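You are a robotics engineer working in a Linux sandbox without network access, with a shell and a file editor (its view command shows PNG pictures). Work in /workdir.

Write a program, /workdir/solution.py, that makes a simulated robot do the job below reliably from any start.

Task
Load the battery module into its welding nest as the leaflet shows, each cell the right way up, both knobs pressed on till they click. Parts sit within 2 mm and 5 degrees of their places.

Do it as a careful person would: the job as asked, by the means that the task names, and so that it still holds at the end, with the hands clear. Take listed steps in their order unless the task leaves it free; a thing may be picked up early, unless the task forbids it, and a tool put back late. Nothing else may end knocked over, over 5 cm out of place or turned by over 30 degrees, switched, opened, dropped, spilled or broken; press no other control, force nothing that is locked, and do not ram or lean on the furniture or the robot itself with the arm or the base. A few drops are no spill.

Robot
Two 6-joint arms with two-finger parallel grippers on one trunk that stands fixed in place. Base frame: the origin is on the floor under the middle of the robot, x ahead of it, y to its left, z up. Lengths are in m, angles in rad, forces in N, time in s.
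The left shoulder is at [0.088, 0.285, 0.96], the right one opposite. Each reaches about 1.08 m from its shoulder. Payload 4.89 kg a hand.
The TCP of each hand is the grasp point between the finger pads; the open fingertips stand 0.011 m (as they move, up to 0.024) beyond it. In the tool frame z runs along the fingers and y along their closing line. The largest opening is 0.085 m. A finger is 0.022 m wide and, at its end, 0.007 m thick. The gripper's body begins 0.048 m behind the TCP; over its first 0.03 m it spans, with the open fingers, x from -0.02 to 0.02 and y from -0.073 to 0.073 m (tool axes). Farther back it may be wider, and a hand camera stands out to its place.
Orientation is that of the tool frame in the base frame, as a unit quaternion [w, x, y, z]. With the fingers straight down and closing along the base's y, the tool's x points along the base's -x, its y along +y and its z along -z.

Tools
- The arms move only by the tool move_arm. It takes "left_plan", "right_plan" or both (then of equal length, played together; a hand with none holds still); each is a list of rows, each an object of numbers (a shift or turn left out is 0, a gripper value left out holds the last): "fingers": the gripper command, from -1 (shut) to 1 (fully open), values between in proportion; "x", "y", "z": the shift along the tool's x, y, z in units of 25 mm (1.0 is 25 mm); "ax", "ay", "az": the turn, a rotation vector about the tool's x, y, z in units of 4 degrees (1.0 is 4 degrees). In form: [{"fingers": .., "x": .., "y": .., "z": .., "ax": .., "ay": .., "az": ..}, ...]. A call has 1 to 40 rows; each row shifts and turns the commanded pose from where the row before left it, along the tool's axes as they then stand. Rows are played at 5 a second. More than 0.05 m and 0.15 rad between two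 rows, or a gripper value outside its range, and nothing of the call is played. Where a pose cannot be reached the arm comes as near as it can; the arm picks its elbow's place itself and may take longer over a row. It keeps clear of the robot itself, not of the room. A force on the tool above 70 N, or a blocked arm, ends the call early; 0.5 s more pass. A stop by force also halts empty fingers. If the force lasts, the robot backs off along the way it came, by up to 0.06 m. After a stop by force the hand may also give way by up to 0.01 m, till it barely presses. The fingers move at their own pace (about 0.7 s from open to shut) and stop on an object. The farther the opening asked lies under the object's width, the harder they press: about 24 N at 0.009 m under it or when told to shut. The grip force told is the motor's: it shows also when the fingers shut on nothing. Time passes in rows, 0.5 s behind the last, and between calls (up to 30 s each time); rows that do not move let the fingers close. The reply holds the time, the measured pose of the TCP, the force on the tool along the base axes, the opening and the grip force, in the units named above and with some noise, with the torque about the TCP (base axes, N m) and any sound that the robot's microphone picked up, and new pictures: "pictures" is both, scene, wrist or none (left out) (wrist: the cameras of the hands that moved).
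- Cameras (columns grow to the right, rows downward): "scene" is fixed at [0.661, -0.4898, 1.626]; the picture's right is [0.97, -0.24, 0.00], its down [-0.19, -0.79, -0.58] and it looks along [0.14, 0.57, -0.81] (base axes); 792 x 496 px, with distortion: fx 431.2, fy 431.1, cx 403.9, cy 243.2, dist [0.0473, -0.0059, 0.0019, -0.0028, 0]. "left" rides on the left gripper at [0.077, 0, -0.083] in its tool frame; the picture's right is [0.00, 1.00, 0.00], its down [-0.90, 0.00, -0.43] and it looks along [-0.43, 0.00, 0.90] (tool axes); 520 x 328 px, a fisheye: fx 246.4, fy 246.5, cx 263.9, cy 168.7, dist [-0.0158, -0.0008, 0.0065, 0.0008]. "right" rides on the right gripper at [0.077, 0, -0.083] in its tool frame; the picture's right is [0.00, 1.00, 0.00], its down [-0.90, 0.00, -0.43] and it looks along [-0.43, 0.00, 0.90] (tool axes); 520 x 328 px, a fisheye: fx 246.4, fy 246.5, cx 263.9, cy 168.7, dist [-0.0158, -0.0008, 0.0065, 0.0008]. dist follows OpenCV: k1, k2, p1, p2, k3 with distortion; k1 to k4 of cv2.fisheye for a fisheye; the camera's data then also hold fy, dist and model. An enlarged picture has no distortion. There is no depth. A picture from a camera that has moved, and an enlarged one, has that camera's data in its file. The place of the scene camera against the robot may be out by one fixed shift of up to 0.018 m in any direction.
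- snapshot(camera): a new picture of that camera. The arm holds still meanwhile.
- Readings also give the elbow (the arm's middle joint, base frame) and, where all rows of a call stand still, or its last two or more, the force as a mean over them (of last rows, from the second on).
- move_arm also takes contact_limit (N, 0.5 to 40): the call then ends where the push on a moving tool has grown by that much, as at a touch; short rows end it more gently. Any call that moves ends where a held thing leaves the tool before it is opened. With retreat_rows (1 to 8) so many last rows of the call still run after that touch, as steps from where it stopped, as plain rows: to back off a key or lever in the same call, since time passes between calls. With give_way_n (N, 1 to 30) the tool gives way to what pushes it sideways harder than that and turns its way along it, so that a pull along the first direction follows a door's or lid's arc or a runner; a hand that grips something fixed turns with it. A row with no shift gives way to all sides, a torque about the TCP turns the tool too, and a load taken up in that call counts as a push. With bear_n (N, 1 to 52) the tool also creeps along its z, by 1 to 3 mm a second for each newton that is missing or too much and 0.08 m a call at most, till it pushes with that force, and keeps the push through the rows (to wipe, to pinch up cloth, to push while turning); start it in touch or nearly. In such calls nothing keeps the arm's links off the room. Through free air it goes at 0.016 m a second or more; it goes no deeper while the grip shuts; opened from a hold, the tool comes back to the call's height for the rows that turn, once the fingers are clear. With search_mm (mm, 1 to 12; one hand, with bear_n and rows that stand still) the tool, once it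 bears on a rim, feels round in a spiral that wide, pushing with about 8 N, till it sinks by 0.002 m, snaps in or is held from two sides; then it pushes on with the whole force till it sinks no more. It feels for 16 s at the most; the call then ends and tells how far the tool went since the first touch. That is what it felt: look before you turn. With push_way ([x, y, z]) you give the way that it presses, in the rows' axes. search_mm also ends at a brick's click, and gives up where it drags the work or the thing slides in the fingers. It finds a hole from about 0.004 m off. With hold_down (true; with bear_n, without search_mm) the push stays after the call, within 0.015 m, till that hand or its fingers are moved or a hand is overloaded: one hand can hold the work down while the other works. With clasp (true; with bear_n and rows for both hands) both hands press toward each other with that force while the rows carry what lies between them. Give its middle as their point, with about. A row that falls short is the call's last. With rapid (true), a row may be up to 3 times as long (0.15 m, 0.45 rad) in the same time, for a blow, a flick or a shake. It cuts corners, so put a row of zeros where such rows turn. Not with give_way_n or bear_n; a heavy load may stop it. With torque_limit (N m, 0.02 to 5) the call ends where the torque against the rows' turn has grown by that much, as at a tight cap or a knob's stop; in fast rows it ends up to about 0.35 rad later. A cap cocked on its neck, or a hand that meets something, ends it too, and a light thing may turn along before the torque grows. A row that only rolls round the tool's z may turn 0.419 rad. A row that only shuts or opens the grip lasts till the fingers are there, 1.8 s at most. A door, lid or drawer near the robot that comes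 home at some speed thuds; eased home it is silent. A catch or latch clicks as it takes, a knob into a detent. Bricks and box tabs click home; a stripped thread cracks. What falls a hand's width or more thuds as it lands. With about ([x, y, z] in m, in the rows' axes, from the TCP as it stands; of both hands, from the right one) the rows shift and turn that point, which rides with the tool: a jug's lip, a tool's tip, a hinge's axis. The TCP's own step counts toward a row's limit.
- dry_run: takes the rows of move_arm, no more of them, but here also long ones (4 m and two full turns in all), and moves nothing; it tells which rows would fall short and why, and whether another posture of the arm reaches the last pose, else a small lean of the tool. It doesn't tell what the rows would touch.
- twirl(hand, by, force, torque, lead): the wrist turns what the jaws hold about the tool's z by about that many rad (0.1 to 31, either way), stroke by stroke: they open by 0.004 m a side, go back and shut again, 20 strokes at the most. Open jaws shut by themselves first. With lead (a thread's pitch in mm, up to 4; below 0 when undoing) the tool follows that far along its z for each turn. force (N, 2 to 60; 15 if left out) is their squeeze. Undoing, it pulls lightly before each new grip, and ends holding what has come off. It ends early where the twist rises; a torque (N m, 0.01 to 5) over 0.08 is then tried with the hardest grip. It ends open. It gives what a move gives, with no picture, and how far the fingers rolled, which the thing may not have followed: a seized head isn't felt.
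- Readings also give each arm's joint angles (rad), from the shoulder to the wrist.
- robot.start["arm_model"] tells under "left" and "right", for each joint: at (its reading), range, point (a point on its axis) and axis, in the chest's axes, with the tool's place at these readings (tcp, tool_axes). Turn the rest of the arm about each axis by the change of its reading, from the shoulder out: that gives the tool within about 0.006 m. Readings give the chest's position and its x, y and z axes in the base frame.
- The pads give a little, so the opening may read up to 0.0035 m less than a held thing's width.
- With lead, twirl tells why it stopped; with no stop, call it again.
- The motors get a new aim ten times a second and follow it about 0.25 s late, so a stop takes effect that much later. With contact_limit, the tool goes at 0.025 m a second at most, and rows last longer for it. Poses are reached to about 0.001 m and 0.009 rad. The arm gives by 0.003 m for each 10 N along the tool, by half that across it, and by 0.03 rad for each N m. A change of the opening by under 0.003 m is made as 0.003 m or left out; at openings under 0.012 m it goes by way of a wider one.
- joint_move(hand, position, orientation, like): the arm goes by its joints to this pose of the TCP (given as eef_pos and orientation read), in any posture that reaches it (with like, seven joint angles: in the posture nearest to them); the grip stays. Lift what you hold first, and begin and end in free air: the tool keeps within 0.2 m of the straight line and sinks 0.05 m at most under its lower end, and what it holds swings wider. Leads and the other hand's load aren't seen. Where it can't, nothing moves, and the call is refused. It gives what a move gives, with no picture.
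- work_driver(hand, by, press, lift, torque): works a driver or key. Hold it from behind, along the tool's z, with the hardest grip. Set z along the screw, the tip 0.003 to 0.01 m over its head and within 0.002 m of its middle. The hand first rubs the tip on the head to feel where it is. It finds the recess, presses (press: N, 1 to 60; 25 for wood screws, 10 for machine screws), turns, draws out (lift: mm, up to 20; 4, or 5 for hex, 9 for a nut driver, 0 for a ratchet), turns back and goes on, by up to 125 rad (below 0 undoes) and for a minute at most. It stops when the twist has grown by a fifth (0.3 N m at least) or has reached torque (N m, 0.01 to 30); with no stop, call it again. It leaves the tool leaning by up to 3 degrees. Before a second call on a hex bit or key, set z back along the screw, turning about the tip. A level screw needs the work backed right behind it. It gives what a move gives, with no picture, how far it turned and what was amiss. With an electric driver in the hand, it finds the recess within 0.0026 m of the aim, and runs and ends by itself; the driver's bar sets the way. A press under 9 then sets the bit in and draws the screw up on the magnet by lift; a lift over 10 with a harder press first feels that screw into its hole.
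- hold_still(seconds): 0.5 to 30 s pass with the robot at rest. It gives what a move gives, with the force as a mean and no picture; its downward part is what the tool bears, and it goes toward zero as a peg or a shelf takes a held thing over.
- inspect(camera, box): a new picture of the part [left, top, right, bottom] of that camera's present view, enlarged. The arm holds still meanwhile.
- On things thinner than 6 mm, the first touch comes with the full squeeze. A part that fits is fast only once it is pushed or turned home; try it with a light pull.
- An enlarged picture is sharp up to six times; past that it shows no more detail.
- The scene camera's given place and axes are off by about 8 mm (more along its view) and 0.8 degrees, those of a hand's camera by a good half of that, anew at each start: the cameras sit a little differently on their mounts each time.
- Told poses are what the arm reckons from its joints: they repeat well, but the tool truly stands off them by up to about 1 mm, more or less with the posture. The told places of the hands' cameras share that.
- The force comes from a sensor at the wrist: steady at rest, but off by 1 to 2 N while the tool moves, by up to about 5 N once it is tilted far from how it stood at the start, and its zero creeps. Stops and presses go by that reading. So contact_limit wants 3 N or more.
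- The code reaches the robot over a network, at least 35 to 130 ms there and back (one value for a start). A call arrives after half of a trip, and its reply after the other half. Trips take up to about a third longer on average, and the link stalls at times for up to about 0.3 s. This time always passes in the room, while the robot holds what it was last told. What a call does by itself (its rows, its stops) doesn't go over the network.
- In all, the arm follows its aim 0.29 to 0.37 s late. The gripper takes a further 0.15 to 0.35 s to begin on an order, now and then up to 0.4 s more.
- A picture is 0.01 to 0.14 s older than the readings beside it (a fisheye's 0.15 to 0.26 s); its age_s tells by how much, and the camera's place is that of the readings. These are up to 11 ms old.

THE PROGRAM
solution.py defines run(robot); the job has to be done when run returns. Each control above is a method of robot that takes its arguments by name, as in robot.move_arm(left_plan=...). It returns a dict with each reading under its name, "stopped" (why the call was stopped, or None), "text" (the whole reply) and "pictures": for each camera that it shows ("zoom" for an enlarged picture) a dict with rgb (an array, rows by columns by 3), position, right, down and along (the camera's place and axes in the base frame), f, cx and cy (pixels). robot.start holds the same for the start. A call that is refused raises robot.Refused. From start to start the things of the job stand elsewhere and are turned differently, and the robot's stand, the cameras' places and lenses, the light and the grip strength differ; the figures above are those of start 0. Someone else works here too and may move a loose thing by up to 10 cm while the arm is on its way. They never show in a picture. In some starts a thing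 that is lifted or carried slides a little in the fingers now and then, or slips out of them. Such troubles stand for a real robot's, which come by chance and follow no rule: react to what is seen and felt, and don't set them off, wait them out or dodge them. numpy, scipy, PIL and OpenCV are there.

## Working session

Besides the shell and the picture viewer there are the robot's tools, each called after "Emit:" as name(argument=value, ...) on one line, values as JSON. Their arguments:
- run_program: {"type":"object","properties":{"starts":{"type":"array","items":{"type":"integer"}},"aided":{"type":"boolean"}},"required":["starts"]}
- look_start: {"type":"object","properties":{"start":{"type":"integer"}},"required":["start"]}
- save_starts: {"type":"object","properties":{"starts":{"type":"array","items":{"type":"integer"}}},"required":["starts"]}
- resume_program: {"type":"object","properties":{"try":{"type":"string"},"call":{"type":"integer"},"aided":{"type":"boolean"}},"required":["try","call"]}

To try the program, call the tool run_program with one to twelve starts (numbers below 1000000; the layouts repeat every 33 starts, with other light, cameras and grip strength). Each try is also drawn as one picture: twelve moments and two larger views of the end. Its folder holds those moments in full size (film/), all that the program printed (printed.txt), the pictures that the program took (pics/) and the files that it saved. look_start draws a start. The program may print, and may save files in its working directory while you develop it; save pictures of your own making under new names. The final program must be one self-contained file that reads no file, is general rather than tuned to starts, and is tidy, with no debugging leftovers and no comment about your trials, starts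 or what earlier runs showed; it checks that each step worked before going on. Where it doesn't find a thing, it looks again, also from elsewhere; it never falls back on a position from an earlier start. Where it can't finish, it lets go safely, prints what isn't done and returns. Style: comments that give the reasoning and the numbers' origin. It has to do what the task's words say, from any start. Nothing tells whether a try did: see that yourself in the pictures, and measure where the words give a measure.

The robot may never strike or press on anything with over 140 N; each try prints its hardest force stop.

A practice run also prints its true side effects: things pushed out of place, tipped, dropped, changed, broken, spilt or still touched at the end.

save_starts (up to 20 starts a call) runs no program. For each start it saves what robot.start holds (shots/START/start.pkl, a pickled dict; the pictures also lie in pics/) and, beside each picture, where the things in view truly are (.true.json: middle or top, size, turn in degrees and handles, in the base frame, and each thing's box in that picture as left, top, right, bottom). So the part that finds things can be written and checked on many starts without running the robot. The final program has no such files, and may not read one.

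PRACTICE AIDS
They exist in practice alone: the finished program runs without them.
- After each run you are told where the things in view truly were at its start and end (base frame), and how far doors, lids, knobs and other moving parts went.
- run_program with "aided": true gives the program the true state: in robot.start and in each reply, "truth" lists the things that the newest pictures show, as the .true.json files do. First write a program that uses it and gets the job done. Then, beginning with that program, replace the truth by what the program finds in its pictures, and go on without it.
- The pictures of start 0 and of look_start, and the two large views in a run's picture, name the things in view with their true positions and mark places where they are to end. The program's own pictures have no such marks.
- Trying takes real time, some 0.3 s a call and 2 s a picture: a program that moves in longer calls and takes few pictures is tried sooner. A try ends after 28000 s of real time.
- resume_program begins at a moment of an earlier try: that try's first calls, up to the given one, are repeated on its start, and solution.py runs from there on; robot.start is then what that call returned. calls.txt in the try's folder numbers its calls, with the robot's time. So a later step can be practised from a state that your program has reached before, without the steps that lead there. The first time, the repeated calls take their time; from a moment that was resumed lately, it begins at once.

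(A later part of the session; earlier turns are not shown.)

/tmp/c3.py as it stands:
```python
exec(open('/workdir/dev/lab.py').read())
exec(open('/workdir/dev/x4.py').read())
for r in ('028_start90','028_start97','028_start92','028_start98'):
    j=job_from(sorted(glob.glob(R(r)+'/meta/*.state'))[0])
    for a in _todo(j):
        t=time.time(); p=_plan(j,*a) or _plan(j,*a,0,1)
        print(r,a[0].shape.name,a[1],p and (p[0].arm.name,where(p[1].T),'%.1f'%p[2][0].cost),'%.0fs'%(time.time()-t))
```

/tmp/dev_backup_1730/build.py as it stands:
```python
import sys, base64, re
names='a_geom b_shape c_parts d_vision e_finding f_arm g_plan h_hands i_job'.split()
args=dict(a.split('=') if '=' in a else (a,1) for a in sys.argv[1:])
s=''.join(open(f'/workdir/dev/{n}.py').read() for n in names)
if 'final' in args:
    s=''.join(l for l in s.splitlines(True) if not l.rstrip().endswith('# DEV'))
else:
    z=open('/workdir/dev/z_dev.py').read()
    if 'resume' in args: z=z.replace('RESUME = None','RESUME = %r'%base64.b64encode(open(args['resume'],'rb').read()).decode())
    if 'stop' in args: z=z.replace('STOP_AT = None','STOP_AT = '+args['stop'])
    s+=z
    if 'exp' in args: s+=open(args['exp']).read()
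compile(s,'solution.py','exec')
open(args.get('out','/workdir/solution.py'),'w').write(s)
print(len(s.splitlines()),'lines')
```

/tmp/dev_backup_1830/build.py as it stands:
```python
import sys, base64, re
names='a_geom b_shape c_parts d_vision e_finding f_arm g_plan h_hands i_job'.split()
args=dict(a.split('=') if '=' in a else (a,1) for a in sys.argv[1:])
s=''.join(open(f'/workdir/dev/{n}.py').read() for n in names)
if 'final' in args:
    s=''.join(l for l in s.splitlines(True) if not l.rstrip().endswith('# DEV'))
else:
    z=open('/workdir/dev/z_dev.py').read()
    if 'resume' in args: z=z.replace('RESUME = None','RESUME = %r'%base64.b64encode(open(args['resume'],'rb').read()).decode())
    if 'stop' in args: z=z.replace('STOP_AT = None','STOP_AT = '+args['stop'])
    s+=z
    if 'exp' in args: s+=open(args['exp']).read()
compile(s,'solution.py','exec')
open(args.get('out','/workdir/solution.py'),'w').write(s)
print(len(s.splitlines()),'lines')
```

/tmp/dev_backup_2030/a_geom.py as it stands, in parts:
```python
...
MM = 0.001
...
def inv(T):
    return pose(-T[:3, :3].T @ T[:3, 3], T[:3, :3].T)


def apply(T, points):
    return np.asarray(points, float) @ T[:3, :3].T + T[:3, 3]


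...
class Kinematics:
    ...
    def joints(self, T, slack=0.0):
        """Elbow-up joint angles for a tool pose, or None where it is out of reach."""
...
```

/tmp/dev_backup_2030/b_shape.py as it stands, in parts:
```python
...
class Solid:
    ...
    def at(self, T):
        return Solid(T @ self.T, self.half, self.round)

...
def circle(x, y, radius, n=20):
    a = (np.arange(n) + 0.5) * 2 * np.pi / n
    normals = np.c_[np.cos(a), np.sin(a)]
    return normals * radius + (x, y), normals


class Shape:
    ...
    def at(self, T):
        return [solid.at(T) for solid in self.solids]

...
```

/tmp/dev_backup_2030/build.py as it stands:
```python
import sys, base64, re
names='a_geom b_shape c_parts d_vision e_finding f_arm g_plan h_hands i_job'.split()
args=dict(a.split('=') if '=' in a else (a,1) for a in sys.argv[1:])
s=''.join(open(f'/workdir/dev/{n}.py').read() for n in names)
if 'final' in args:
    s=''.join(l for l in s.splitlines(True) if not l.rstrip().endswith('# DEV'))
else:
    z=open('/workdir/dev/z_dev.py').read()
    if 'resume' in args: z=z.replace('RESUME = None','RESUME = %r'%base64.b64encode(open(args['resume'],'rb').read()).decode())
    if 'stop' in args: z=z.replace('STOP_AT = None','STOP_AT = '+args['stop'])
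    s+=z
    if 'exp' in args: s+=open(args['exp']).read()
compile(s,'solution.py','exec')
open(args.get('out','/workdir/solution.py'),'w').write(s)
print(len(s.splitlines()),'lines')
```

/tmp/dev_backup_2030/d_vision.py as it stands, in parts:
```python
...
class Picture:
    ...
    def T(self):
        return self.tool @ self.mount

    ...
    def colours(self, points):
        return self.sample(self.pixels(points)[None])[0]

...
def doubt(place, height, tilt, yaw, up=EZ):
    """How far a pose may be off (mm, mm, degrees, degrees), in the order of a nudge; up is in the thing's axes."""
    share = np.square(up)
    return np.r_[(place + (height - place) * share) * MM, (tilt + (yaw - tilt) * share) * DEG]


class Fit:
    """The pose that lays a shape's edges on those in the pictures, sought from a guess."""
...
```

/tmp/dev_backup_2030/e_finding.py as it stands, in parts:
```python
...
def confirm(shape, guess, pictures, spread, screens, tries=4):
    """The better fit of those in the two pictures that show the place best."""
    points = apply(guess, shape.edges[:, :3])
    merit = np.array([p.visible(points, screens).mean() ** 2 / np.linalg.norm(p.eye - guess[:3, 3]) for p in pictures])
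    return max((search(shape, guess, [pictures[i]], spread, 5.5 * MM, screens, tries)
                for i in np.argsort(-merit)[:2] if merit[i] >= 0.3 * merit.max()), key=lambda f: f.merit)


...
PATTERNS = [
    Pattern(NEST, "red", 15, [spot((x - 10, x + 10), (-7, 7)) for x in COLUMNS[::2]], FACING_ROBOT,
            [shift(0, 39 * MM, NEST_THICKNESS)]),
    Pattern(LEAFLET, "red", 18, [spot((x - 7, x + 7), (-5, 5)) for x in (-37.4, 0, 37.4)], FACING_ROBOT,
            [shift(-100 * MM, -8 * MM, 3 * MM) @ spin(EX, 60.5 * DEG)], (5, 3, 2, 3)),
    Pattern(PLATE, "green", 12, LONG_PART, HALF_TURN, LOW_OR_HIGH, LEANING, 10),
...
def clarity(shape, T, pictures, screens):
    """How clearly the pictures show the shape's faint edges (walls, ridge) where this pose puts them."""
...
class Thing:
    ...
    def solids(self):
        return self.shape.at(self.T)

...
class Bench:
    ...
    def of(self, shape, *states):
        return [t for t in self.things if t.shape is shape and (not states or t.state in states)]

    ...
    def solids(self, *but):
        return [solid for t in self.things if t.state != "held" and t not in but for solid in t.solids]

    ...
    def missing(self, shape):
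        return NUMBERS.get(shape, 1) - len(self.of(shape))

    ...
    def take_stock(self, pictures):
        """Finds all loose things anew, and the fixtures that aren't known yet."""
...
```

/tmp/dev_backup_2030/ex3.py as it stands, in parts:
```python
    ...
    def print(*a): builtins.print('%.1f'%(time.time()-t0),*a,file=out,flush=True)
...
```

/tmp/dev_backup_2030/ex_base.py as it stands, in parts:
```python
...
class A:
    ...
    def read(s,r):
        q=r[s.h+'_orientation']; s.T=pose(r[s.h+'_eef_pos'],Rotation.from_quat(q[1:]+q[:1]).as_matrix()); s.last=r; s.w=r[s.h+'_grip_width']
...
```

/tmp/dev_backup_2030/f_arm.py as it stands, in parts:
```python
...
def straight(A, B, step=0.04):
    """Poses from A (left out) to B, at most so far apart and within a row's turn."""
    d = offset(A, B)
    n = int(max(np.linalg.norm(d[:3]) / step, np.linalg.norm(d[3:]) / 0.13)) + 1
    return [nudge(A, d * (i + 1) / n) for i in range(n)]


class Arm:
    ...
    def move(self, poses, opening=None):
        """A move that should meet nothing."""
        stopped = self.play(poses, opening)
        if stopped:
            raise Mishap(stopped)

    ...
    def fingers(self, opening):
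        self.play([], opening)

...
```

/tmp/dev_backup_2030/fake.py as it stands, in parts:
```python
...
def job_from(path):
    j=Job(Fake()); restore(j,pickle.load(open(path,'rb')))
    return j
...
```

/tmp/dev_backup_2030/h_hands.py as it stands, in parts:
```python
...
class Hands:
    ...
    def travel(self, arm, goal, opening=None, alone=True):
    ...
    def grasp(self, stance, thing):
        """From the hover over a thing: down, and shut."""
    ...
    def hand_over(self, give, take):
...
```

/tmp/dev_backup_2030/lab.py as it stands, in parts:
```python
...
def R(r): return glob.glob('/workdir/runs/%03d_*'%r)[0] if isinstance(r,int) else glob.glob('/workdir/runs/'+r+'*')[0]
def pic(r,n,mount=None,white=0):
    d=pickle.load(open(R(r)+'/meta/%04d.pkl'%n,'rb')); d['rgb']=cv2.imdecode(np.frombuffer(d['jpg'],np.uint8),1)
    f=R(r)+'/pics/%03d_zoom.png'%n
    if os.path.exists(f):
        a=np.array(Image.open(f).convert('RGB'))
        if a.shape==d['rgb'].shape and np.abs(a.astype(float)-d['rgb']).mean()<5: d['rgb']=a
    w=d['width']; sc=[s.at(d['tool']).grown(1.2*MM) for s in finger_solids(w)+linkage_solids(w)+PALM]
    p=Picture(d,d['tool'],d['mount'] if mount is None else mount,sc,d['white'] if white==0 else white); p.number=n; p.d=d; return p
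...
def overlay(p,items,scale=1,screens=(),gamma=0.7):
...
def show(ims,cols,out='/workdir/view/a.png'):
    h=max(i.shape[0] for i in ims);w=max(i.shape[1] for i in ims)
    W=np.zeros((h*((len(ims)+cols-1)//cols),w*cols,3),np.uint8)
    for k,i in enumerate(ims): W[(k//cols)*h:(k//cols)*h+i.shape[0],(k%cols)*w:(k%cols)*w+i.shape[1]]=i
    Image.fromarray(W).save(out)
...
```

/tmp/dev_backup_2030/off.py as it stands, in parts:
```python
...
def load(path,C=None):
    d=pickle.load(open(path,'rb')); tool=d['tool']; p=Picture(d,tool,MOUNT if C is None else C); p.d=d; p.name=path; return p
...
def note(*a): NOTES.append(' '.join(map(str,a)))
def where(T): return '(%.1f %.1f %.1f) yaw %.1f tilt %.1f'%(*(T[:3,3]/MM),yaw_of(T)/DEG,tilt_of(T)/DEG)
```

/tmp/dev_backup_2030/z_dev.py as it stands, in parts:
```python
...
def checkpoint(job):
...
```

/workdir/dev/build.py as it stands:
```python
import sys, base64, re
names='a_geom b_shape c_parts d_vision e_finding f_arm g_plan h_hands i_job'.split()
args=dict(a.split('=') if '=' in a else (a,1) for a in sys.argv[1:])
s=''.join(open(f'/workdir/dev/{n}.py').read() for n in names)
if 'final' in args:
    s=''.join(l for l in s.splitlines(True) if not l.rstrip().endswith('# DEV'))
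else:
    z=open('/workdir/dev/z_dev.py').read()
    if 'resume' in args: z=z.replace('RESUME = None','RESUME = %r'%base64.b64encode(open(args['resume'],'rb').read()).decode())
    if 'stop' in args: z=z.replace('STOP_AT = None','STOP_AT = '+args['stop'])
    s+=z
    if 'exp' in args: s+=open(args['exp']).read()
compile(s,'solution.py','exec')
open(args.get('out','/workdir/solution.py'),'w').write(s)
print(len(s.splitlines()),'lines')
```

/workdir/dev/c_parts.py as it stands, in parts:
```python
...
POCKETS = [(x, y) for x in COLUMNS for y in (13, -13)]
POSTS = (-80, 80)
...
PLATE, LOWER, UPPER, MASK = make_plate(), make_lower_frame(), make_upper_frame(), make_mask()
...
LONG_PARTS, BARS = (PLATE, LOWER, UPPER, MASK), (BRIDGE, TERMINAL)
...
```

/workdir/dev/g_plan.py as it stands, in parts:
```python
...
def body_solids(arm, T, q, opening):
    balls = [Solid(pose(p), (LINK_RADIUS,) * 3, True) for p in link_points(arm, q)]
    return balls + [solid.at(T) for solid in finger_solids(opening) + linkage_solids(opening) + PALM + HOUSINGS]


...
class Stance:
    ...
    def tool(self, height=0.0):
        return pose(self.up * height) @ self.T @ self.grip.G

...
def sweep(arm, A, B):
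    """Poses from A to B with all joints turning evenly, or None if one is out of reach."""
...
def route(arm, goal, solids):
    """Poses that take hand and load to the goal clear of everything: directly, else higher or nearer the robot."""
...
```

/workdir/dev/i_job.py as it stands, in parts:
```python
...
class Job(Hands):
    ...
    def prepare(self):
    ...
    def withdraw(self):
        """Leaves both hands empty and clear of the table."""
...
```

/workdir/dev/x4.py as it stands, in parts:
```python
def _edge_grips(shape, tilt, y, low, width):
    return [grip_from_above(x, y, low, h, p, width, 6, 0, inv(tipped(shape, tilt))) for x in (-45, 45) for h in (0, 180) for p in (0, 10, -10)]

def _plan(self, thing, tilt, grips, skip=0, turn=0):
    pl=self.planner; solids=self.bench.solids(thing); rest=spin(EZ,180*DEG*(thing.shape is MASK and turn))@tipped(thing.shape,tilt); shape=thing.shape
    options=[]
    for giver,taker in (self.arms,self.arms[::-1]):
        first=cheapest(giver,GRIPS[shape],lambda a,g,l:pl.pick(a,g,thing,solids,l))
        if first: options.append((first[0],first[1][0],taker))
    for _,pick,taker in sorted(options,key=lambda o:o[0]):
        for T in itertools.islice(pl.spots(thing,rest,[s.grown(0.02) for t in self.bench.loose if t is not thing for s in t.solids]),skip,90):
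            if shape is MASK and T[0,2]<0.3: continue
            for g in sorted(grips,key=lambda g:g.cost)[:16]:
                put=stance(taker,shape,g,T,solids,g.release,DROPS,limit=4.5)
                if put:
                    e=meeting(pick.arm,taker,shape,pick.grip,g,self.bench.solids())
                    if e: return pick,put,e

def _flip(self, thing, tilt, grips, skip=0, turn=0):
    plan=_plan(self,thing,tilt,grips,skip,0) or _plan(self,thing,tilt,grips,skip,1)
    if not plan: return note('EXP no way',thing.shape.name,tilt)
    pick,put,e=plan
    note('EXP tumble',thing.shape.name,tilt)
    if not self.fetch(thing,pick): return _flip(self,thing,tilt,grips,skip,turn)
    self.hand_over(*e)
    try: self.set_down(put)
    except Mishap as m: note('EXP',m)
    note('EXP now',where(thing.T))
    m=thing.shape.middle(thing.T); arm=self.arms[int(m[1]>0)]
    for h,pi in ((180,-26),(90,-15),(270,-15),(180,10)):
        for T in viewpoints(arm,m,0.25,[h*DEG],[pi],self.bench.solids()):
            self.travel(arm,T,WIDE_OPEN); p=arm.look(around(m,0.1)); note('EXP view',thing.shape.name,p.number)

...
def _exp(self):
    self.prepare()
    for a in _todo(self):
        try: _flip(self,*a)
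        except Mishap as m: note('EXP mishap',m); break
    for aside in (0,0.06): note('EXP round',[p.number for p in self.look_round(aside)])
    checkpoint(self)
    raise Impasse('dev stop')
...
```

```bash
cd /workdir; export OPENBLAS_NUM_THREADS=1; for s in 90 97 98; do grep -E "EXP|MISHAP" runs/030_start$s/log.txt | grep -vE "EXP (view|tumble)" | sed 's/err \[[^]]*\]//' | cut -c6-170; done; cat > /tmp/c2.py <<'E'
exec(open('/workdir/dev/lab.py').read())
ims=[]
for r in ('030_start90','030_start97','030_start98'):
    L=open(R(r)+'/log.txt').read()
    for name in ('welding','lower','upper'):
        ns=[int(n) for n in re.findall(r'EXP view %s.* (\d+)'%name,L)]
        ims+=[cv2.resize(overlay(pic(r,n),[]),(260,260),interpolation=cv2.INTER_AREA) for n in (ns[:1]+ns[-1:])]
show(ims,6)
E
python3 /tmp/c2.py
```

```text
c48 t124 EXP mishap the right arm finds no free way
c66 t152 EXP round [51, 53, 55, 57, 60, 62, 64, 66]
c84 t175 EXP round [69, 71, 73, 75, 78, 80, 82, 84]
c48 t110 EXP mishap the right arm finds no free way
c66 t139 EXP round [51, 53, 55, 57, 60, 62, 64, 66]
c84 t163 EXP round [69, 71, 73, 75, 78, 80, 82, 84]
c48 t111 EXP mishap the welding mask slipped out of the fingers
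c66 t139 EXP round [51, 53, 55, 57, 60, 62, 64, 66]
c84 t163 EXP round [69, 71, 73, 75, 78, 80, 82, 84]Traceback (most recent call last):
  File "/tmp/c2.py", line 8, in <module>
    show(ims,6)
    ~~~~^^^^^^^
  File "<string>", line 29, in show
ValueError: max() iterable argument is empty
```

View /workdir/view/a.png

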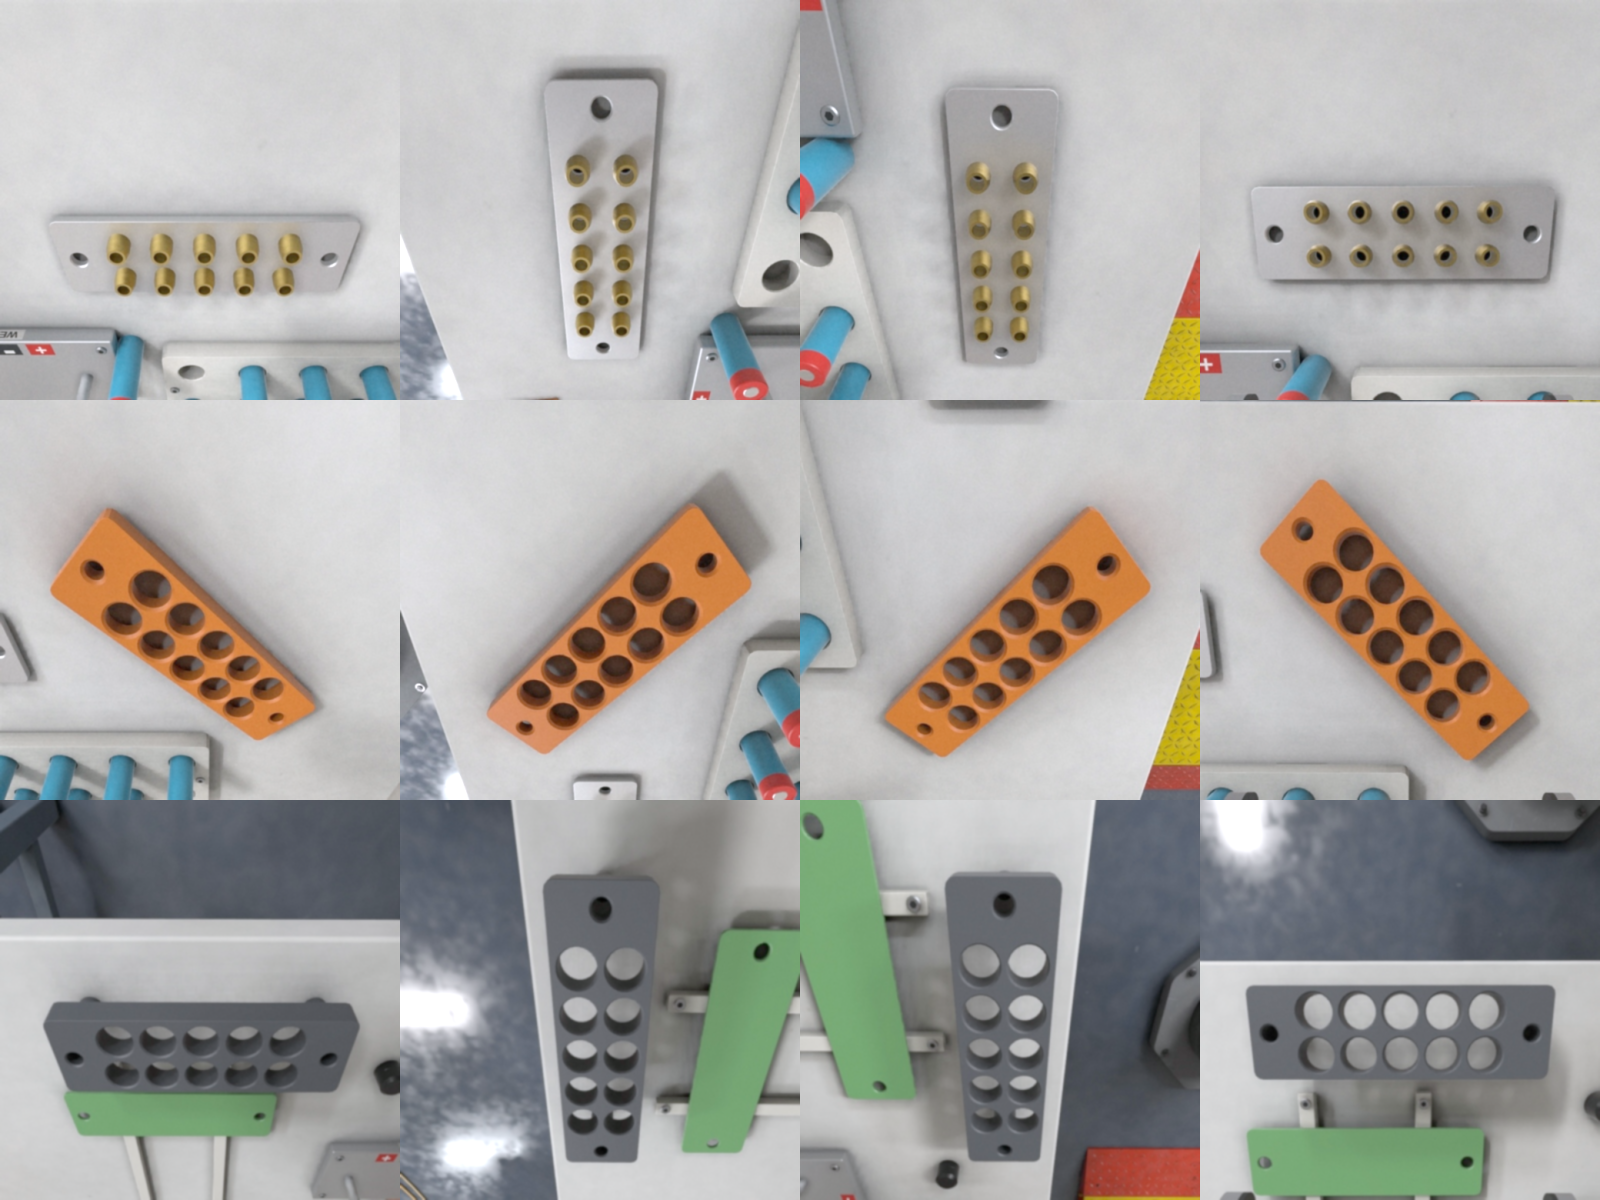

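```bash
cd /workdir; export OPENBLAS_NUM_THREADS=1; cat > /tmp/c2.py <<'E'
exec(open('/workdir/dev/lab.py').read())
r='030_start98'
show([cv2.resize(overlay(pic(r,n),[]),(300,300),interpolation=cv2.INTER_AREA) for n in (51,57,60,66)],4)
E
python3 /tmp/c2.py; python3 - <<'E'
s=open('/workdir/dev/x4.py').read()
s=s.replace("    self.hand_over(*e)\n","    e[1].rise=0.1\n    self.hand_over(*e)\n")
s=s.replace("                    if e: return","                    if e and taker.model.joints(e[1].tool(0.1)) is not None and _ok(self,e,thing): return")
s=s.replace("def _plan(","""def _ok(self,e,thing):
    g,t=e; keep=t.arm.T
    t.arm.T=t.arm.home
    r=route(t.arm,t.tool(0.1),self.bench.solids(thing)+body_solids(g.arm,g.tool(),g.arm.model.joints(g.tool()),0.056)+thing.shape.at(g.T))
    t.arm.T=keep
    return r is not None

def _plan(""")
open('/workdir/dev/x4.py','w').write(s)
E
python3 /tmp/c3.py | cut -c1-110; python3 dev/build.py exp=dev/x4.py
```

```text
Still running in the background as job /tmp/bash_jobs.1000/9febc955316f (pid 8678).
```

View /workdir/view/a.png

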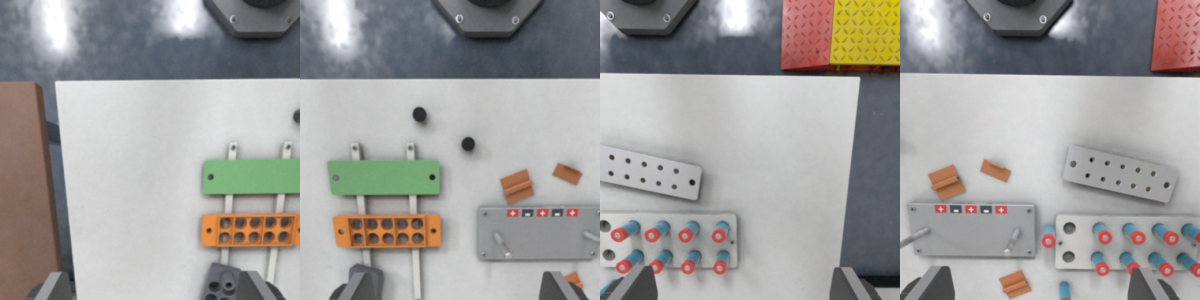

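```bash
cd /workdir; kill -- -$(cat /tmp/bash_jobs.1000/9febc955316f/pid); python3 - <<'E'
s=open('/workdir/dev/x4.py').read()
s=s.replace(" and taker.model.joints(e[1].tool(0.1)) is not None and _ok(self,e,thing)","")
s=s.replace("    e[1].rise=0.1\n    self.hand_over(*e)\n","""    keep=Hands.travel
    def loose(self,arm,goal,opening=None,alone=True):
        if alone or arm is not e[1].arm or goal is arm.home: return keep(self,arm,goal,opening,alone)
        arm.move(route(arm,goal,self.bench.solids()+e[0].arm.load.shape.at(e[0].T)) or sweep(arm,arm.T,goal),opening)
    Hands.travel=loose
    try: self.hand_over(*e)
    finally: Hands.travel=keep
""")
s=s.replace("][::-1]","]").replace("for x in (-45, 45)","for x in (-50, 50)")
open('/workdir/dev/x4.py','w').write(s)
E
python3 dev/build.py exp=dev/x4.py
```

```text
2424 lines
```

Emit:
run_program(starts=[90,97])

```text
start 90: the program ran to its end; ended at 167 s after 85 calls; force stops 0; side effects: upper frame is still touched; picture: runs/031_start90/film.png
truly, at the start (base frame, m): insulating plate middle [0.735, -0.31, 0.752], turned -90.0 degrees; lower cell frame middle [0.903, -0.269, 0.779], turned -98.0 degrees; upper cell frame middle [0.639, -0.336, 0.748], turned 96.0 degrees; battery cell middle [0.828, 0.339, 0.775], turned -90.0 degrees; battery cell middle [1.008, 0.207, 0.775], turned 5.0 degrees; battery cell middle [0.828, 0.287, 0.775], turned -90.0 degrees; battery cell middle [0.882, 0.287, 0.775], turned -90.0 degrees; battery cell middle [0.828, 0.235, 0.775], turned -90.0 degrees; battery cell middle [0.882, 0.235, 0.775], turned -90.0 degrees; battery cell middle [0.828, 0.183, 0.775], turned -90.0 degrees; battery cell middle [0.882, 0.183, 0.775], turned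 -90.0 degrees; battery cell middle [0.806, 0.081, 0.775], turned -81.0 degrees; battery cell middle [0.882, 0.131, 0.775], turned -90.0 degrees; bridge bus bar middle [0.651, -0.029, 0.746], turned -84.0 degrees; bridge bus bar middle [0.93, -0.027, 0.746], turned -15.0 degrees; terminal bus bar middle [0.952, -0.177, 0.746], turned -170.0 degrees
truly, at the end (base frame, m): insulating plate middle [0.735, -0.31, 0.752], turned -90.0 degrees; lower cell frame middle [0.903, -0.269, 0.779], turned -98.0 degrees; upper cell frame middle [0.518, -0.449, 1.06], turned 0.0 degrees; battery cell middle [0.828, 0.339, 0.775], turned -90.0 degrees; battery cell middle [1.008, 0.207, 0.775], turned 5.0 degrees; battery cell middle [0.828, 0.287, 0.775], turned -90.0 degrees; battery cell middle [0.882, 0.287, 0.775], turned -90.0 degrees; battery cell middle [0.828, 0.235, 0.775], turned -90.0 degrees; battery cell middle [0.882, 0.235, 0.775], turned -90.0 degrees; battery cell middle [0.828, 0.183, 0.775], turned -90.0 degrees; battery cell middle [0.882, 0.183, 0.775], turned -90.0 degrees; battery cell middle [0.806, 0.081, 0.775], turned -81.0 degrees; battery cell middle [0.882, 0.131, 0.775], turned -90.0 degrees; bridge bus bar middle [0.651, -0.029, 0.746], turned -84.0 degrees; bridge bus bar middle [0.93, -0.027, 0.746], turned -15.0 degrees; terminal bus bar middle [0.952, -0.177, 0.746], turned -170.0 degrees

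start 97: the program ran to its end; ended at 158 s after 85 calls; force stops 0; side effects: upper frame is still touched; picture: runs/031_start97/film.png
truly, at the start (base frame, m): insulating plate middle [0.735, -0.31, 0.752], turned -90.0 degrees; lower cell frame middle [1.045, -0.347, 0.769], turned -26.0 degrees; upper cell frame middle [0.87, -0.285, 0.758], turned -81.0 degrees; battery cell middle [0.651, 0.304, 0.775], turned 27.0 degrees; battery cell middle [0.972, 0.403, 0.775], turned 82.0 degrees; battery cell middle [0.718, 0.296, 0.775], turned 86.0 degrees; battery cell middle [0.882, 0.287, 0.775], turned -90.0 degrees; battery cell middle [0.828, 0.235, 0.775], turned -90.0 degrees; battery cell middle [0.882, 0.235, 0.775], turned -90.0 degrees; battery cell middle [0.828, 0.183, 0.775], turned -90.0 degrees; battery cell middle [0.882, 0.183, 0.775], turned -90.0 degrees; battery cell middle [0.698, 0.143, 0.775], turned -137.0 degrees; battery cell middle [0.882, 0.131, 0.775], turned -90.0 degrees; bridge bus bar middle [0.964, 0.107, 0.746], turned -81.0 degrees; bridge bus bar middle [0.768, 0.114, 0.746], turned 44.0 degrees; terminal bus bar middle [0.914, -0.104, 0.746], turned -28.0 degrees
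truly, at the end (base frame, m): insulating plate middle [0.735, -0.31, 0.752], turned -90.0 degrees; lower cell frame middle [1.045, -0.347, 0.769], turned -26.0 degrees; upper cell frame middle [0.529, -0.448, 1.065], turned 180.0 degrees; battery cell middle [0.651, 0.304, 0.775], turned 27.0 degrees; battery cell middle [0.972, 0.403, 0.775], turned 82.0 degrees; battery cell middle [0.718, 0.296, 0.775], turned 86.0 degrees; battery cell middle [0.882, 0.287, 0.775], turned -90.0 degrees; battery cell middle [0.828, 0.235, 0.775], turned -90.0 degrees; battery cell middle [0.882, 0.235, 0.775], turned -90.0 degrees; battery cell middle [0.828, 0.183, 0.775], turned -90.0 degrees; battery cell middle [0.882, 0.183, 0.775], turned -90.0 degrees; battery cell middle [0.698, 0.143, 0.775], turned -137.0 degrees; battery cell middle [0.882, 0.131, 0.775], turned -90.0 degrees; bridge bus bar middle [0.964, 0.107, 0.746], turned -81.0 degrees; bridge bus bar middle [0.768, 0.114, 0.746], turned 44.0 degrees; terminal bus bar middle [0.914, -0.104, 0.746], turned -28.0 degrees
```

```bash
cd /workdir; export OPENBLAS_NUM_THREADS=1; for s in 90 97; do grep -E "EXP|MISHAP" runs/031_start$s/log.txt | grep -vE "EXP (view)" | sed 's/err \[[^]]*\]//' | cut -c6-170; done; cat > /tmp/c2.py <<'E'
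exec(open('/workdir/dev/lab.py').read())
ims=[]
for r in ('031_start90','031_start97'):
    L=open(R(r)+'/log.txt').read()
    for name in ('welding','lower','upper'):
        ns=[int(n) for n in re.findall(r'EXP view %s.* (\d+)'%name,L)]
        ims+=[cv2.resize(overlay(pic(r,n),[]),(260,260),interpolation=cv2.INTER_AREA) for n in (ns[:1]+ns[-1:])]
show(ims,6)
E
python3 /tmp/c2.py
```

```text
c41 t96 EXP tumble upper cell frame 90
c49 t116 EXP mishap the upper cell frame doesn't show in the right hand
c67 t144 EXP round [52, 54, 56, 58, 61, 63, 65, 67]
c85 t166 EXP round [70, 72, 74, 76, 79, 81, 83, 85]
c41 t83 EXP tumble upper cell frame 90
c49 t106 EXP mishap the upper cell frame doesn't show in the right hand
c67 t134 EXP round [52, 54, 56, 58, 61, 63, 65, 67]
c85 t158 EXP round [70, 72, 74, 76, 79, 81, 83, 85]Traceback (most recent call last):
  File "/tmp/c2.py", line 8, in <module>
    show(ims,6)
    ~~~~^^^^^^^
  File "<string>", line 29, in show
ValueError: max() iterable argument is empty
```

```bash
cd /workdir; python3 - <<'E'
s=open('/workdir/dev/x4.py').read()
s=s.replace("    try: self.hand_over(*e)\n","""    try:
        give,take=e; giver,taker=give.arm,take.arm
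        self.travel(giver,give.tool()); self.travel(taker,take.tool(take.rise),take.grip.opening+8*MM,alone=False)
        take.T=giver.T@inv(give.grip.G)@inv(give.T)@take.T if False else take.T
        self.grasp(take,thing); giver.fingers(0.08); giver.load=None
        giver.move(straight(giver.T,give.tool(0.07),0.02))
        giver.move(sweep(giver,giver.T,giver.home))
""")
s=s.replace("note('EXP mishap',m); break","note('EXP mishap',m); self.withdraw()")
s=s.replace("    self.prepare()\n","    self.prepare(); checkpoint(self)\n")
open('/workdir/dev/x4.py','w').write(s)
E
python3 dev/build.py exp=dev/x4.py
```

```text
2430 lines
```

Emit:
run_program(starts=[90,97])

```text
start 90: the program ran to its end; ended at 285 s after 139 calls; force stops 0; side effects: none; picture: runs/032_start90/film.png
truly, at the start (base frame, m): insulating plate middle [0.735, -0.31, 0.752], turned -90.0 degrees; lower cell frame middle [0.903, -0.269, 0.779], turned -98.0 degrees; upper cell frame middle [0.639, -0.336, 0.748], turned 96.0 degrees; battery cell middle [0.828, 0.339, 0.775], turned -90.0 degrees; battery cell middle [1.008, 0.207, 0.775], turned 5.0 degrees; battery cell middle [0.828, 0.287, 0.775], turned -90.0 degrees; battery cell middle [0.882, 0.287, 0.775], turned -90.0 degrees; battery cell middle [0.828, 0.235, 0.775], turned -90.0 degrees; battery cell middle [0.882, 0.235, 0.775], turned -90.0 degrees; battery cell middle [0.828, 0.183, 0.775], turned -90.0 degrees; battery cell middle [0.882, 0.183, 0.775], turned -90.0 degrees; battery cell middle [0.806, 0.081, 0.775], turned -81.0 degrees; battery cell middle [0.882, 0.131, 0.775], turned -90.0 degrees; bridge bus bar middle [0.651, -0.029, 0.746], turned -84.0 degrees; bridge bus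 bar middle [0.93, -0.027, 0.746], turned -15.0 degrees; terminal bus bar middle [0.952, -0.177, 0.746], turned -170.0 degrees
truly, at the end (base frame, m): insulating plate middle [0.735, -0.31, 0.752], turned -90.0 degrees; lower cell frame middle [0.734, -0.46, 0.769], turned 180.0 degrees; upper cell frame middle [0.694, 0.12, 0.748], turned 45.0 degrees; battery cell middle [0.828, 0.339, 0.775], turned -90.0 degrees; battery cell middle [1.008, 0.207, 0.775], turned 5.0 degrees; battery cell middle [0.828, 0.287, 0.775], turned -90.0 degrees; battery cell middle [0.882, 0.287, 0.775], turned -90.0 degrees; battery cell middle [0.828, 0.235, 0.775], turned -90.0 degrees; battery cell middle [0.882, 0.235, 0.775], turned -90.0 degrees; battery cell middle [0.828, 0.183, 0.775], turned -90.0 degrees; battery cell middle [0.882, 0.183, 0.775], turned -90.0 degrees; battery cell middle [0.806, 0.081, 0.775], turned -81.0 degrees; battery cell middle [0.882, 0.131, 0.775], turned -90.0 degrees; bridge bus bar middle [0.651, -0.029, 0.746], turned -84.0 degrees; bridge bus bar middle [0.93, -0.027, 0.746], turned -15.0 degrees; terminal bus bar middle [0.953, -0.177, 0.746], turned -170.0 degrees

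start 97: the program ran to its end; ended at 296 s after 144 calls; force stops 0; side effects: none; picture: runs/032_start97/film.png
truly, at the start (base frame, m): insulating plate middle [0.735, -0.31, 0.752], turned -90.0 degrees; lower cell frame middle [1.045, -0.347, 0.769], turned -26.0 degrees; upper cell frame middle [0.87, -0.285, 0.758], turned -81.0 degrees; battery cell middle [0.651, 0.304, 0.775], turned 27.0 degrees; battery cell middle [0.972, 0.403, 0.775], turned 82.0 degrees; battery cell middle [0.718, 0.296, 0.775], turned 86.0 degrees; battery cell middle [0.882, 0.287, 0.775], turned -90.0 degrees; battery cell middle [0.828, 0.235, 0.775], turned -90.0 degrees; battery cell middle [0.882, 0.235, 0.775], turned -90.0 degrees; battery cell middle [0.828, 0.183, 0.775], turned -90.0 degrees; battery cell middle [0.882, 0.183, 0.775], turned -90.0 degrees; battery cell middle [0.698, 0.143, 0.775], turned -137.0 degrees; battery cell middle [0.882, 0.131, 0.775], turned -90.0 degrees; bridge bus bar middle [0.964, 0.107, 0.746], turned -81.0 degrees; bridge bus bar middle [0.768, 0.114, 0.746], turned 44.0 degrees; terminal bus bar middle [0.914, -0.104, 0.746], turned -28.0 degrees
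truly, at the end (base frame, m): insulating plate middle [0.735, -0.31, 0.752], turned -90.0 degrees; lower cell frame middle [0.737, 0.419, 0.768], turned 0.0 degrees; upper cell frame middle [0.715, -0.041, 0.748], turned -90.0 degrees; battery cell middle [0.651, 0.304, 0.775], turned 27.0 degrees; battery cell middle [0.972, 0.403, 0.775], turned 82.0 degrees; battery cell middle [0.718, 0.296, 0.775], turned 86.0 degrees; battery cell middle [0.882, 0.287, 0.775], turned -90.0 degrees; battery cell middle [0.828, 0.235, 0.775], turned -90.0 degrees; battery cell middle [0.882, 0.235, 0.775], turned -90.0 degrees; battery cell middle [0.828, 0.183, 0.775], turned -90.0 degrees; battery cell middle [0.882, 0.183, 0.775], turned -90.0 degrees; battery cell middle [0.698, 0.143, 0.775], turned -137.0 degrees; battery cell middle [0.882, 0.131, 0.775], turned -90.0 degrees; bridge bus bar middle [0.964, 0.107, 0.746], turned -81.0 degrees; bridge bus bar middle [0.768, 0.114, 0.746], turned 44.0 degrees; terminal bus bar middle [0.914, -0.104, 0.746], turned -28.0 degrees
```

```bash
cd /workdir; export OPENBLAS_NUM_THREADS=1; for s in 90 97; do grep -E "EXP|MISHAP" runs/032_start$s/log.txt | grep -vE "EXP (view)" | sed 's/err \[[^]]*\]//' | cut -c6-170; done; sed -i s/031_/032_/g /tmp/c2.py; python3 /tmp/c2.py
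```

```text
c41 t84 EXP tumble upper cell frame 90
c53 t109 EXP mishap the fingers missed the upper cell frame
c62 t135 EXP tumble lower cell frame 90
c74 t167 EXP mishap the fingers missed the lower cell frame
c83 t189 EXP tumble welding mask 62
c95 t216 EXP mishap the fingers missed the welding mask
c121 t261 EXP round [106, 108, 110, 112, 115, 117, 119, 121]
c139 t285 EXP round [124, 126, 128, 130, 133, 135, 137, 139]
c41 t80 EXP tumble upper cell frame 90
c53 t109 EXP mishap the fingers missed the upper cell frame
c62 t134 EXP tumble lower cell frame 90
c80 t185 EXP now (736.4 389.9 769.0) yaw 179.7 tilt 91.2
c88 t200 EXP tumble welding mask 62
c100 t225 EXP mishap the fingers missed the welding mask
c126 t273 EXP round [111, 113, 115, 117, 120, 122, 124, 126]
c144 t296 EXP round [129, 131, 133, 135, 138, 140, 142, 144]
```

```bash
cd /workdir; export OPENBLAS_NUM_THREADS=1; grep -B4 -E "EXP mishap" runs/032_start97/log.txt | cut -c6-190 | head -12; cat > /tmp/c2.py <<'E'
exec(open('/workdir/dev/lab.py').read())
r='032_start97'
show([cv2.resize(overlay(pic(r,n),[]),(300,300),interpolation=cv2.INTER_AREA) for n in (82,88,120,138)],4)
E
grep "EXP view" runs/032_start97/log.txt;  python3 /tmp/c2.py
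```

```text
c50 t106    l 39r {'contact_limit': 4} (774.4 229.0 1085.9) err [161.1 340.9 -0.5 | 18.29 37.29 2.59] F [-1.8, 4.2, -1.7] M [-0.3, -0.35, -0.47] w 36.5 0.1 left hand out of reach, appro
c51 t107    l 1r  (774.4 229.0 1085.9) err [0.0 0.0 0.0 | 0.00 0.00 0.00] F [-1.5, 4.2, -1.6] M [-0.31, -0.3, -0.46] w 0.0 22.8  
c52 t108    l 1r  (774.4 229.0 1085.9) err [0.0 0.0 0.0 | 0.00 0.00 0.00] F [-1.1, 4.4, -1.3] M [-0.34, -0.23, -0.45] w 28.1 0.1  
c53 t109    l 29r  (773.3 225.5 1085.1) err [159.4 337.8 150.7 | 18.15 36.47 2.42] F [-1.4, 4.1, -1.7] M [-0.29, -0.31, -0.46] w 28.1 0.1 left hand out of reach, approached as far as th
c53 t109 EXP mishap the fingers missed the upper cell frame

c97 t221    r 35r {'contact_limit': 4} (674.9 -235.8 1059.3) err [75.7 336.0 0.0 | -24.29 -36.86 67.92] F [-1.5, -1.3, 1.0] M [0.23, -0.2, 0.09] w 25.2 0.1 right hand out of reach, appr
c98 t222    r 1r  (674.9 -235.8 1059.2) err [-0.1 0.0 0.1 | 0.00 0.00 0.00] F [-1.7, -1.3, 0.7] M [0.2, -0.23, 0.11] w 0.0 23.3  
c99 t224    r 1r  (675.0 -235.8 1059.2) err [-0.0 -0.1 0.0 | 0.00 0.00 0.00] F [-1.5, -1.4, 0.8] M [0.22, -0.2, 0.11] w 16.8 0.1  
c100 t225    r 29r  (675.0 -235.8 1059.2) err [75.7 335.9 223.8 | -24.29 -36.86 67.92] F [-1.9, -1.2, 0.7] M [0.18, -0.24, 0.13] w 16.8 0.1 right hand out of reach, approached as far as
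c100 t225 EXP mishap the fingers missed the welding mask
 235 c82 t188 EXP view lower cell frame 82
 238 c84 t191 EXP view lower cell frame 84
 243 c86 t197 EXP view lower cell frame 86
 247 c88 t200 EXP view lower cell frame 88
```

View /workdir/view/a.png

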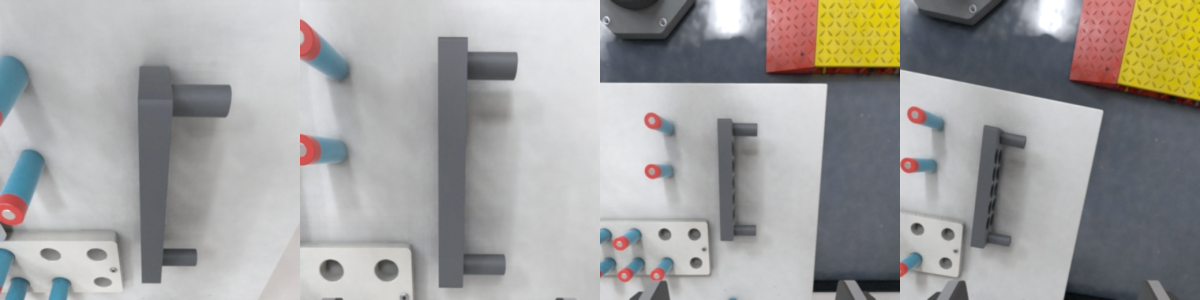

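```bash
cd /workdir; export OPENBLAS_NUM_THREADS=1; grep -h -B1 "certainty" runs/02[1-8]*/log.txt | grep -A1 "side upper" | grep certainty | awk '{printf "%.2f ",$NF}'; echo; grep -h "found upper" runs/02[2-8]*/log.txt | awk '{print $NF}' | sort -n | tr '\n' ' '; echo; cat > /tmp/c2.py <<'E'
exec(open('/workdir/dev/lab.py').read())
note=lambda *a:None
for r,rounds in (('029_start90',[[130,132,134,136,139,141,143,145],[148,150,152,154,157,159,161,163]]),('029_start92',[[128,130,132,134,137,139,141,143],[146,148,150,152,155,157,159,161]])):
  for ns in rounds:
    j=job_from(sorted(glob.glob(R(r)+'/meta/*.state'))[-1]); b=j.bench
    truth={t.shape:t.T for t in b.things}
    ps=[pic(r,n) for n in ns]; b.take_stock(ps)
    for s in (UPPER,LOWER,MASK):
        for t in b.of(s): 
            f=confirm(s,t.T,ps,t.spread,b.solids(t),0)
            print(r,s.name,where(t.T),'%.2f sure %.2f'%(f.score,t.certainty),'| truth',where(truth[s]), [round(clarity(s,T,ps,[]),2) for T in (t.T,t.T@s.twin)] if s is UPPER else '')
    print([p.shape.name for p in PATTERNS if b.missing(p.shape)],[(t.shape.name,where(t.T)) for t in b.loose if t.shape in BARS])
E
python3 /tmp/c2.py
```

```text
0.19 0.37 0.22 0.35 
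0.05 0.09 0.10 0.11 0.11 0.11 0.11 0.12 0.12 0.13 0.13 0.14 0.14 0.15 0.16 0.16 0.16 0.16 0.16 0.16 0.16 0.16 0.17 0.17 0.17 0.17 0.18 0.18 0.18 0.18 0.18 0.18 0.18 0.19 0.19 0.19 0.19 0.19 0.19 0.20 0.20 0.20 0.20 0.21 0.21 0.21 0.23 0.23 0.23 0.23 0.23 0.23 0.23 0.24 0.25 0.25 0.25 0.26 0.27 0.28 
029_start90 upper cell frame (710.4 357.2 740.0) yaw 44.2 tilt 0.0 0.75 sure 0.01 | truth (712.5 358.7 756.4) yaw 44.5 tilt 179.9 [np.float32(0.13), np.float32(0.14)]
029_start90 lower cell frame (632.2 -283.2 774.3) yaw -90.1 tilt 1.3 0.56 sure inf | truth (634.5 -280.0 797.8) yaw -90.1 tilt 180.0 
['welding mask'] [('bridge bus bar', '(650.3 -27.8 739.9) yaw 95.9 tilt 0.0'), ('bridge bus bar', '(929.3 -25.3 740.0) yaw 165.6 tilt 0.0'), ('terminal bus bar', '(951.4 -178.2 740.0) yaw -171.5 tilt 0.0')]
029_start90 upper cell frame (711.3 361.0 739.8) yaw 44.3 tilt 4.4 0.77 sure 0.00 | truth (712.5 358.7 756.4) yaw 44.5 tilt 179.9 [np.float32(0.23), np.float32(0.23)]
029_start90 welding mask (712.7 141.9 740.0) yaw -90.2 tilt 0.0 0.67 sure inf | truth (713.9 141.5 760.2) yaw 89.7 tilt 180.0 
['lower cell frame'] [('bridge bus bar', '(650.3 -27.8 739.9) yaw 95.9 tilt 0.0'), ('bridge bus bar', '(929.3 -25.3 740.0) yaw 165.6 tilt 0.0'), ('terminal bus bar', '(953.2 -176.4 740.0) yaw -164.8 tilt 0.0')]
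029_start92 upper cell frame (696.8 316.6 739.3) yaw -134.6 tilt 2.3 0.99 sure 0.00 | truth (697.3 319.1 756.8) yaw 45.4 tilt 180.0 [np.float32(0.1), np.float32(0.1)]
029_start92 lower cell frame (696.2 313.1 747.0) yaw -134.1 tilt 3.9 0.57 sure inf | truth (896.4 399.2 798.3) yaw 134.8 tilt 180.0 
['welding mask'] [('bridge bus bar', '(731.2 14.2 739.9) yaw 76.2 tilt 0.0'), ('bridge bus bar', '(644.4 -331.1 740.0) yaw 4.8 tilt 0.0'), ('terminal bus bar', '(933.2 80.6 739.9) yaw 1.8 tilt 0.0')]
029_start92 upper cell frame (695.2 320.1 744.3) yaw 45.5 tilt 4.0 0.81 sure 0.01 | truth (697.3 319.1 756.8) yaw 45.4 tilt 180.0 [np.float32(0.12), np.float32(0.11)]
029_start92 lower cell frame (897.0 399.2 777.4) yaw -45.2 tilt 2.1 0.57 sure inf | truth (896.4 399.2 798.3) yaw 134.8 tilt 180.0 
029_start92 welding mask (694.4 158.0 740.0) yaw -135.4 tilt 0.0 0.53 sure inf | truth (695.7 158.4 760.0) yaw -135.2 tilt 180.0 
[] [('bridge bus bar', '(731.2 14.2 739.9) yaw 76.2 tilt 0.0'), ('bridge bus bar', '(644.2 -330.6 739.9) yaw 5.5 tilt 0.0'), ('terminal bus bar', '(934.0 80.3 740.0) yaw 1.8 tilt 0.0')]
```

```bash
cd /workdir; for n in "lower" "welding" "upper" "insul"; do echo $n; grep -h "found $n" runs/02[2-8]*/log.txt | sed 's/.*merit \([0-9.]*\).*/\1/' | sort -n | head -24 | tr '\n' ' '; echo; done; export OPENBLAS_NUM_THREADS=1; cat > /tmp/c2.py <<'E'
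exec(open('/workdir/dev/lab.py').read())
r='029_start90'; ims=[]
j=job_from(sorted(glob.glob(R(r)+'/meta/*.state'))[-1]); b=j.bench
for s,ns in ((MASK,(70,64)),(LOWER,(128,)),(UPPER,(99,))):
  for n in ns:
    p=pic(r,n); T=Fit(s,b.of(s)[0].T,[p],doubt(3,0.5,0.3,2)).T
    # radial profiles on the underside
    out=[]
    for cs in (POCKETS,[(x,0) for x in POSTS]):
        rs=np.arange(2,14,0.5); prof=[np.median([p.colours(apply(T,np.c_[circle(x,y,q,24)[0]*MM,np.full(24,(15 if s is MASK and len(cs)==2 else 0)*MM)])).mean(axis=1).mean() for x,y in cs]) for q in rs]
        print(s.name,n,len(cs),' '.join('%.1f:%.2f'%a for a in zip(rs,prof)))
E
python3 /tmp/c2.py
```

```text
lower
0.56 0.63 0.63 0.66 0.67 0.69 0.69 0.69 0.72 0.73 0.73 0.76 0.76 0.77 0.78 0.79 0.81 0.81 0.81 0.82 0.83 0.83 0.83 0.84 
welding
0.65 0.68 0.71 0.71 0.72 0.72 0.74 0.75 0.77 0.78 0.79 0.79 0.80 0.82 0.82 0.82 0.82 0.83 0.83 0.83 0.83 0.83 0.84 0.84 
upper
0.74 0.76 0.78 0.79 0.79 0.80 0.80 0.80 0.81 0.82 0.82 0.83 0.84 0.84 0.84 0.84 0.84 0.84 0.84 0.84 0.84 0.85 0.85 0.85 
insul
0.95 0.97 0.97 0.98 0.98 0.98 0.98 0.98 0.99 0.99 0.99 0.99 0.99 0.99 0.99 0.99 0.99 0.99 0.99 0.99 0.99 0.99 0.99 0.99 
welding mask 70 10 2.0:0.18 2.5:0.21 3.0:0.25 3.5:0.29 4.0:0.36 4.5:0.41 5.0:0.42 5.5:0.46 6.0:0.51 6.5:0.57 7.0:0.61 7.5:0.64 8.0:0.66 8.5:0.67 9.0:0.68 9.5:0.69 10.0:0.69 10.5:0.70 11.0:0.70 11.5:0.71 12.0:0.71 12.5:0.71 13.0:0.70 13.5:0.69
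welding mask 70 2 2.0:0.24 2.5:0.23 3.0:0.22 3.5:0.23 4.0:0.26 4.5:0.36 5.0:0.53 5.5:0.71 6.0:0.80 6.5:0.81 7.0:0.82 7.5:0.82 8.0:0.83 8.5:0.83 9.0:0.83 9.5:0.83 10.0:0.82 10.5:0.82 11.0:0.83 11.5:0.82 12.0:0.82 12.5:0.81 13.0:0.80 13.5:0.79
welding mask 64 10 2.0:0.18 2.5:0.19 3.0:0.24 3.5:0.34 4.0:0.47 4.5:0.58 5.0:0.63 5.5:0.65 6.0:0.66 6.5:0.70 7.0:0.74 7.5:0.76 8.0:0.77 8.5:0.78 9.0:0.78 9.5:0.79 10.0:0.79 10.5:0.80 11.0:0.80 11.5:0.81 12.0:0.81 12.5:0.82 13.0:0.83 13.5:0.83
welding mask 64 2 2.0:0.38 2.5:0.40 3.0:0.43 3.5:0.47 4.0:0.53 4.5:0.60 5.0:0.71 5.5:0.82 6.0:0.89 6.5:0.93 7.0:0.96 7.5:0.97 8.0:0.97 8.5:0.96 9.0:0.95 9.5:0.94 10.0:0.94 10.5:0.94 11.0:0.94 11.5:0.94 12.0:0.94 12.5:0.93 13.0:0.92 13.5:0.91
lower cell frame 128 10 2.0:0.76 2.5:0.75 3.0:0.75 3.5:0.75 4.0:0.75 4.5:0.75 5.0:0.75 5.5:0.74 6.0:0.73 6.5:0.71 7.0:0.68 7.5:0.65 8.0:0.63 8.5:0.60 9.0:0.57 9.5:0.54 10.0:0.51 10.5:0.47 11.0:0.41 11.5:0.37 12.0:0.38 12.5:0.40 13.0:0.40 13.5:0.40
lower cell frame 128 2 2.0:0.03 2.5:0.04 3.0:0.05 3.5:0.06 4.0:0.09 4.5:0.14 5.0:0.21 5.5:0.28 6.0:0.33 6.5:0.37 7.0:0.40 7.5:0.41 8.0:0.41 8.5:0.41 9.0:0.41 9.5:0.41 10.0:0.41 10.5:0.41 11.0:0.41 11.5:0.42 12.0:0.44 12.5:0.47 13.0:0.48 13.5:0.50
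upper cell frame 99 10 2.0:0.17 2.5:0.17 3.0:0.17 3.5:0.18 4.0:0.18 4.5:0.17 5.0:0.17 5.5:0.17 6.0:0.17 6.5:0.17 7.0:0.17 7.5:0.18 8.0:0.18 8.5:0.18 9.0:0.19 9.5:0.22 10.0:0.26 10.5:0.34 11.0:0.43 11.5:0.48 12.0:0.50 12.5:0.53 13.0:0.58 13.5:0.59
upper cell frame 99 2 2.0:0.16 2.5:0.16 3.0:0.16 3.5:0.17 4.0:0.19 4.5:0.22 5.0:0.31 5.5:0.41 6.0:0.47 6.5:0.50 7.0:0.54 7.5:0.59 8.0:0.60 8.5:0.60 9.0:0.60 9.5:0.60 10.0:0.60 10.5:0.60 11.0:0.60 11.5:0.60 12.0:0.60 12.5:0.60 13.0:0.60 13.5:0.60
```

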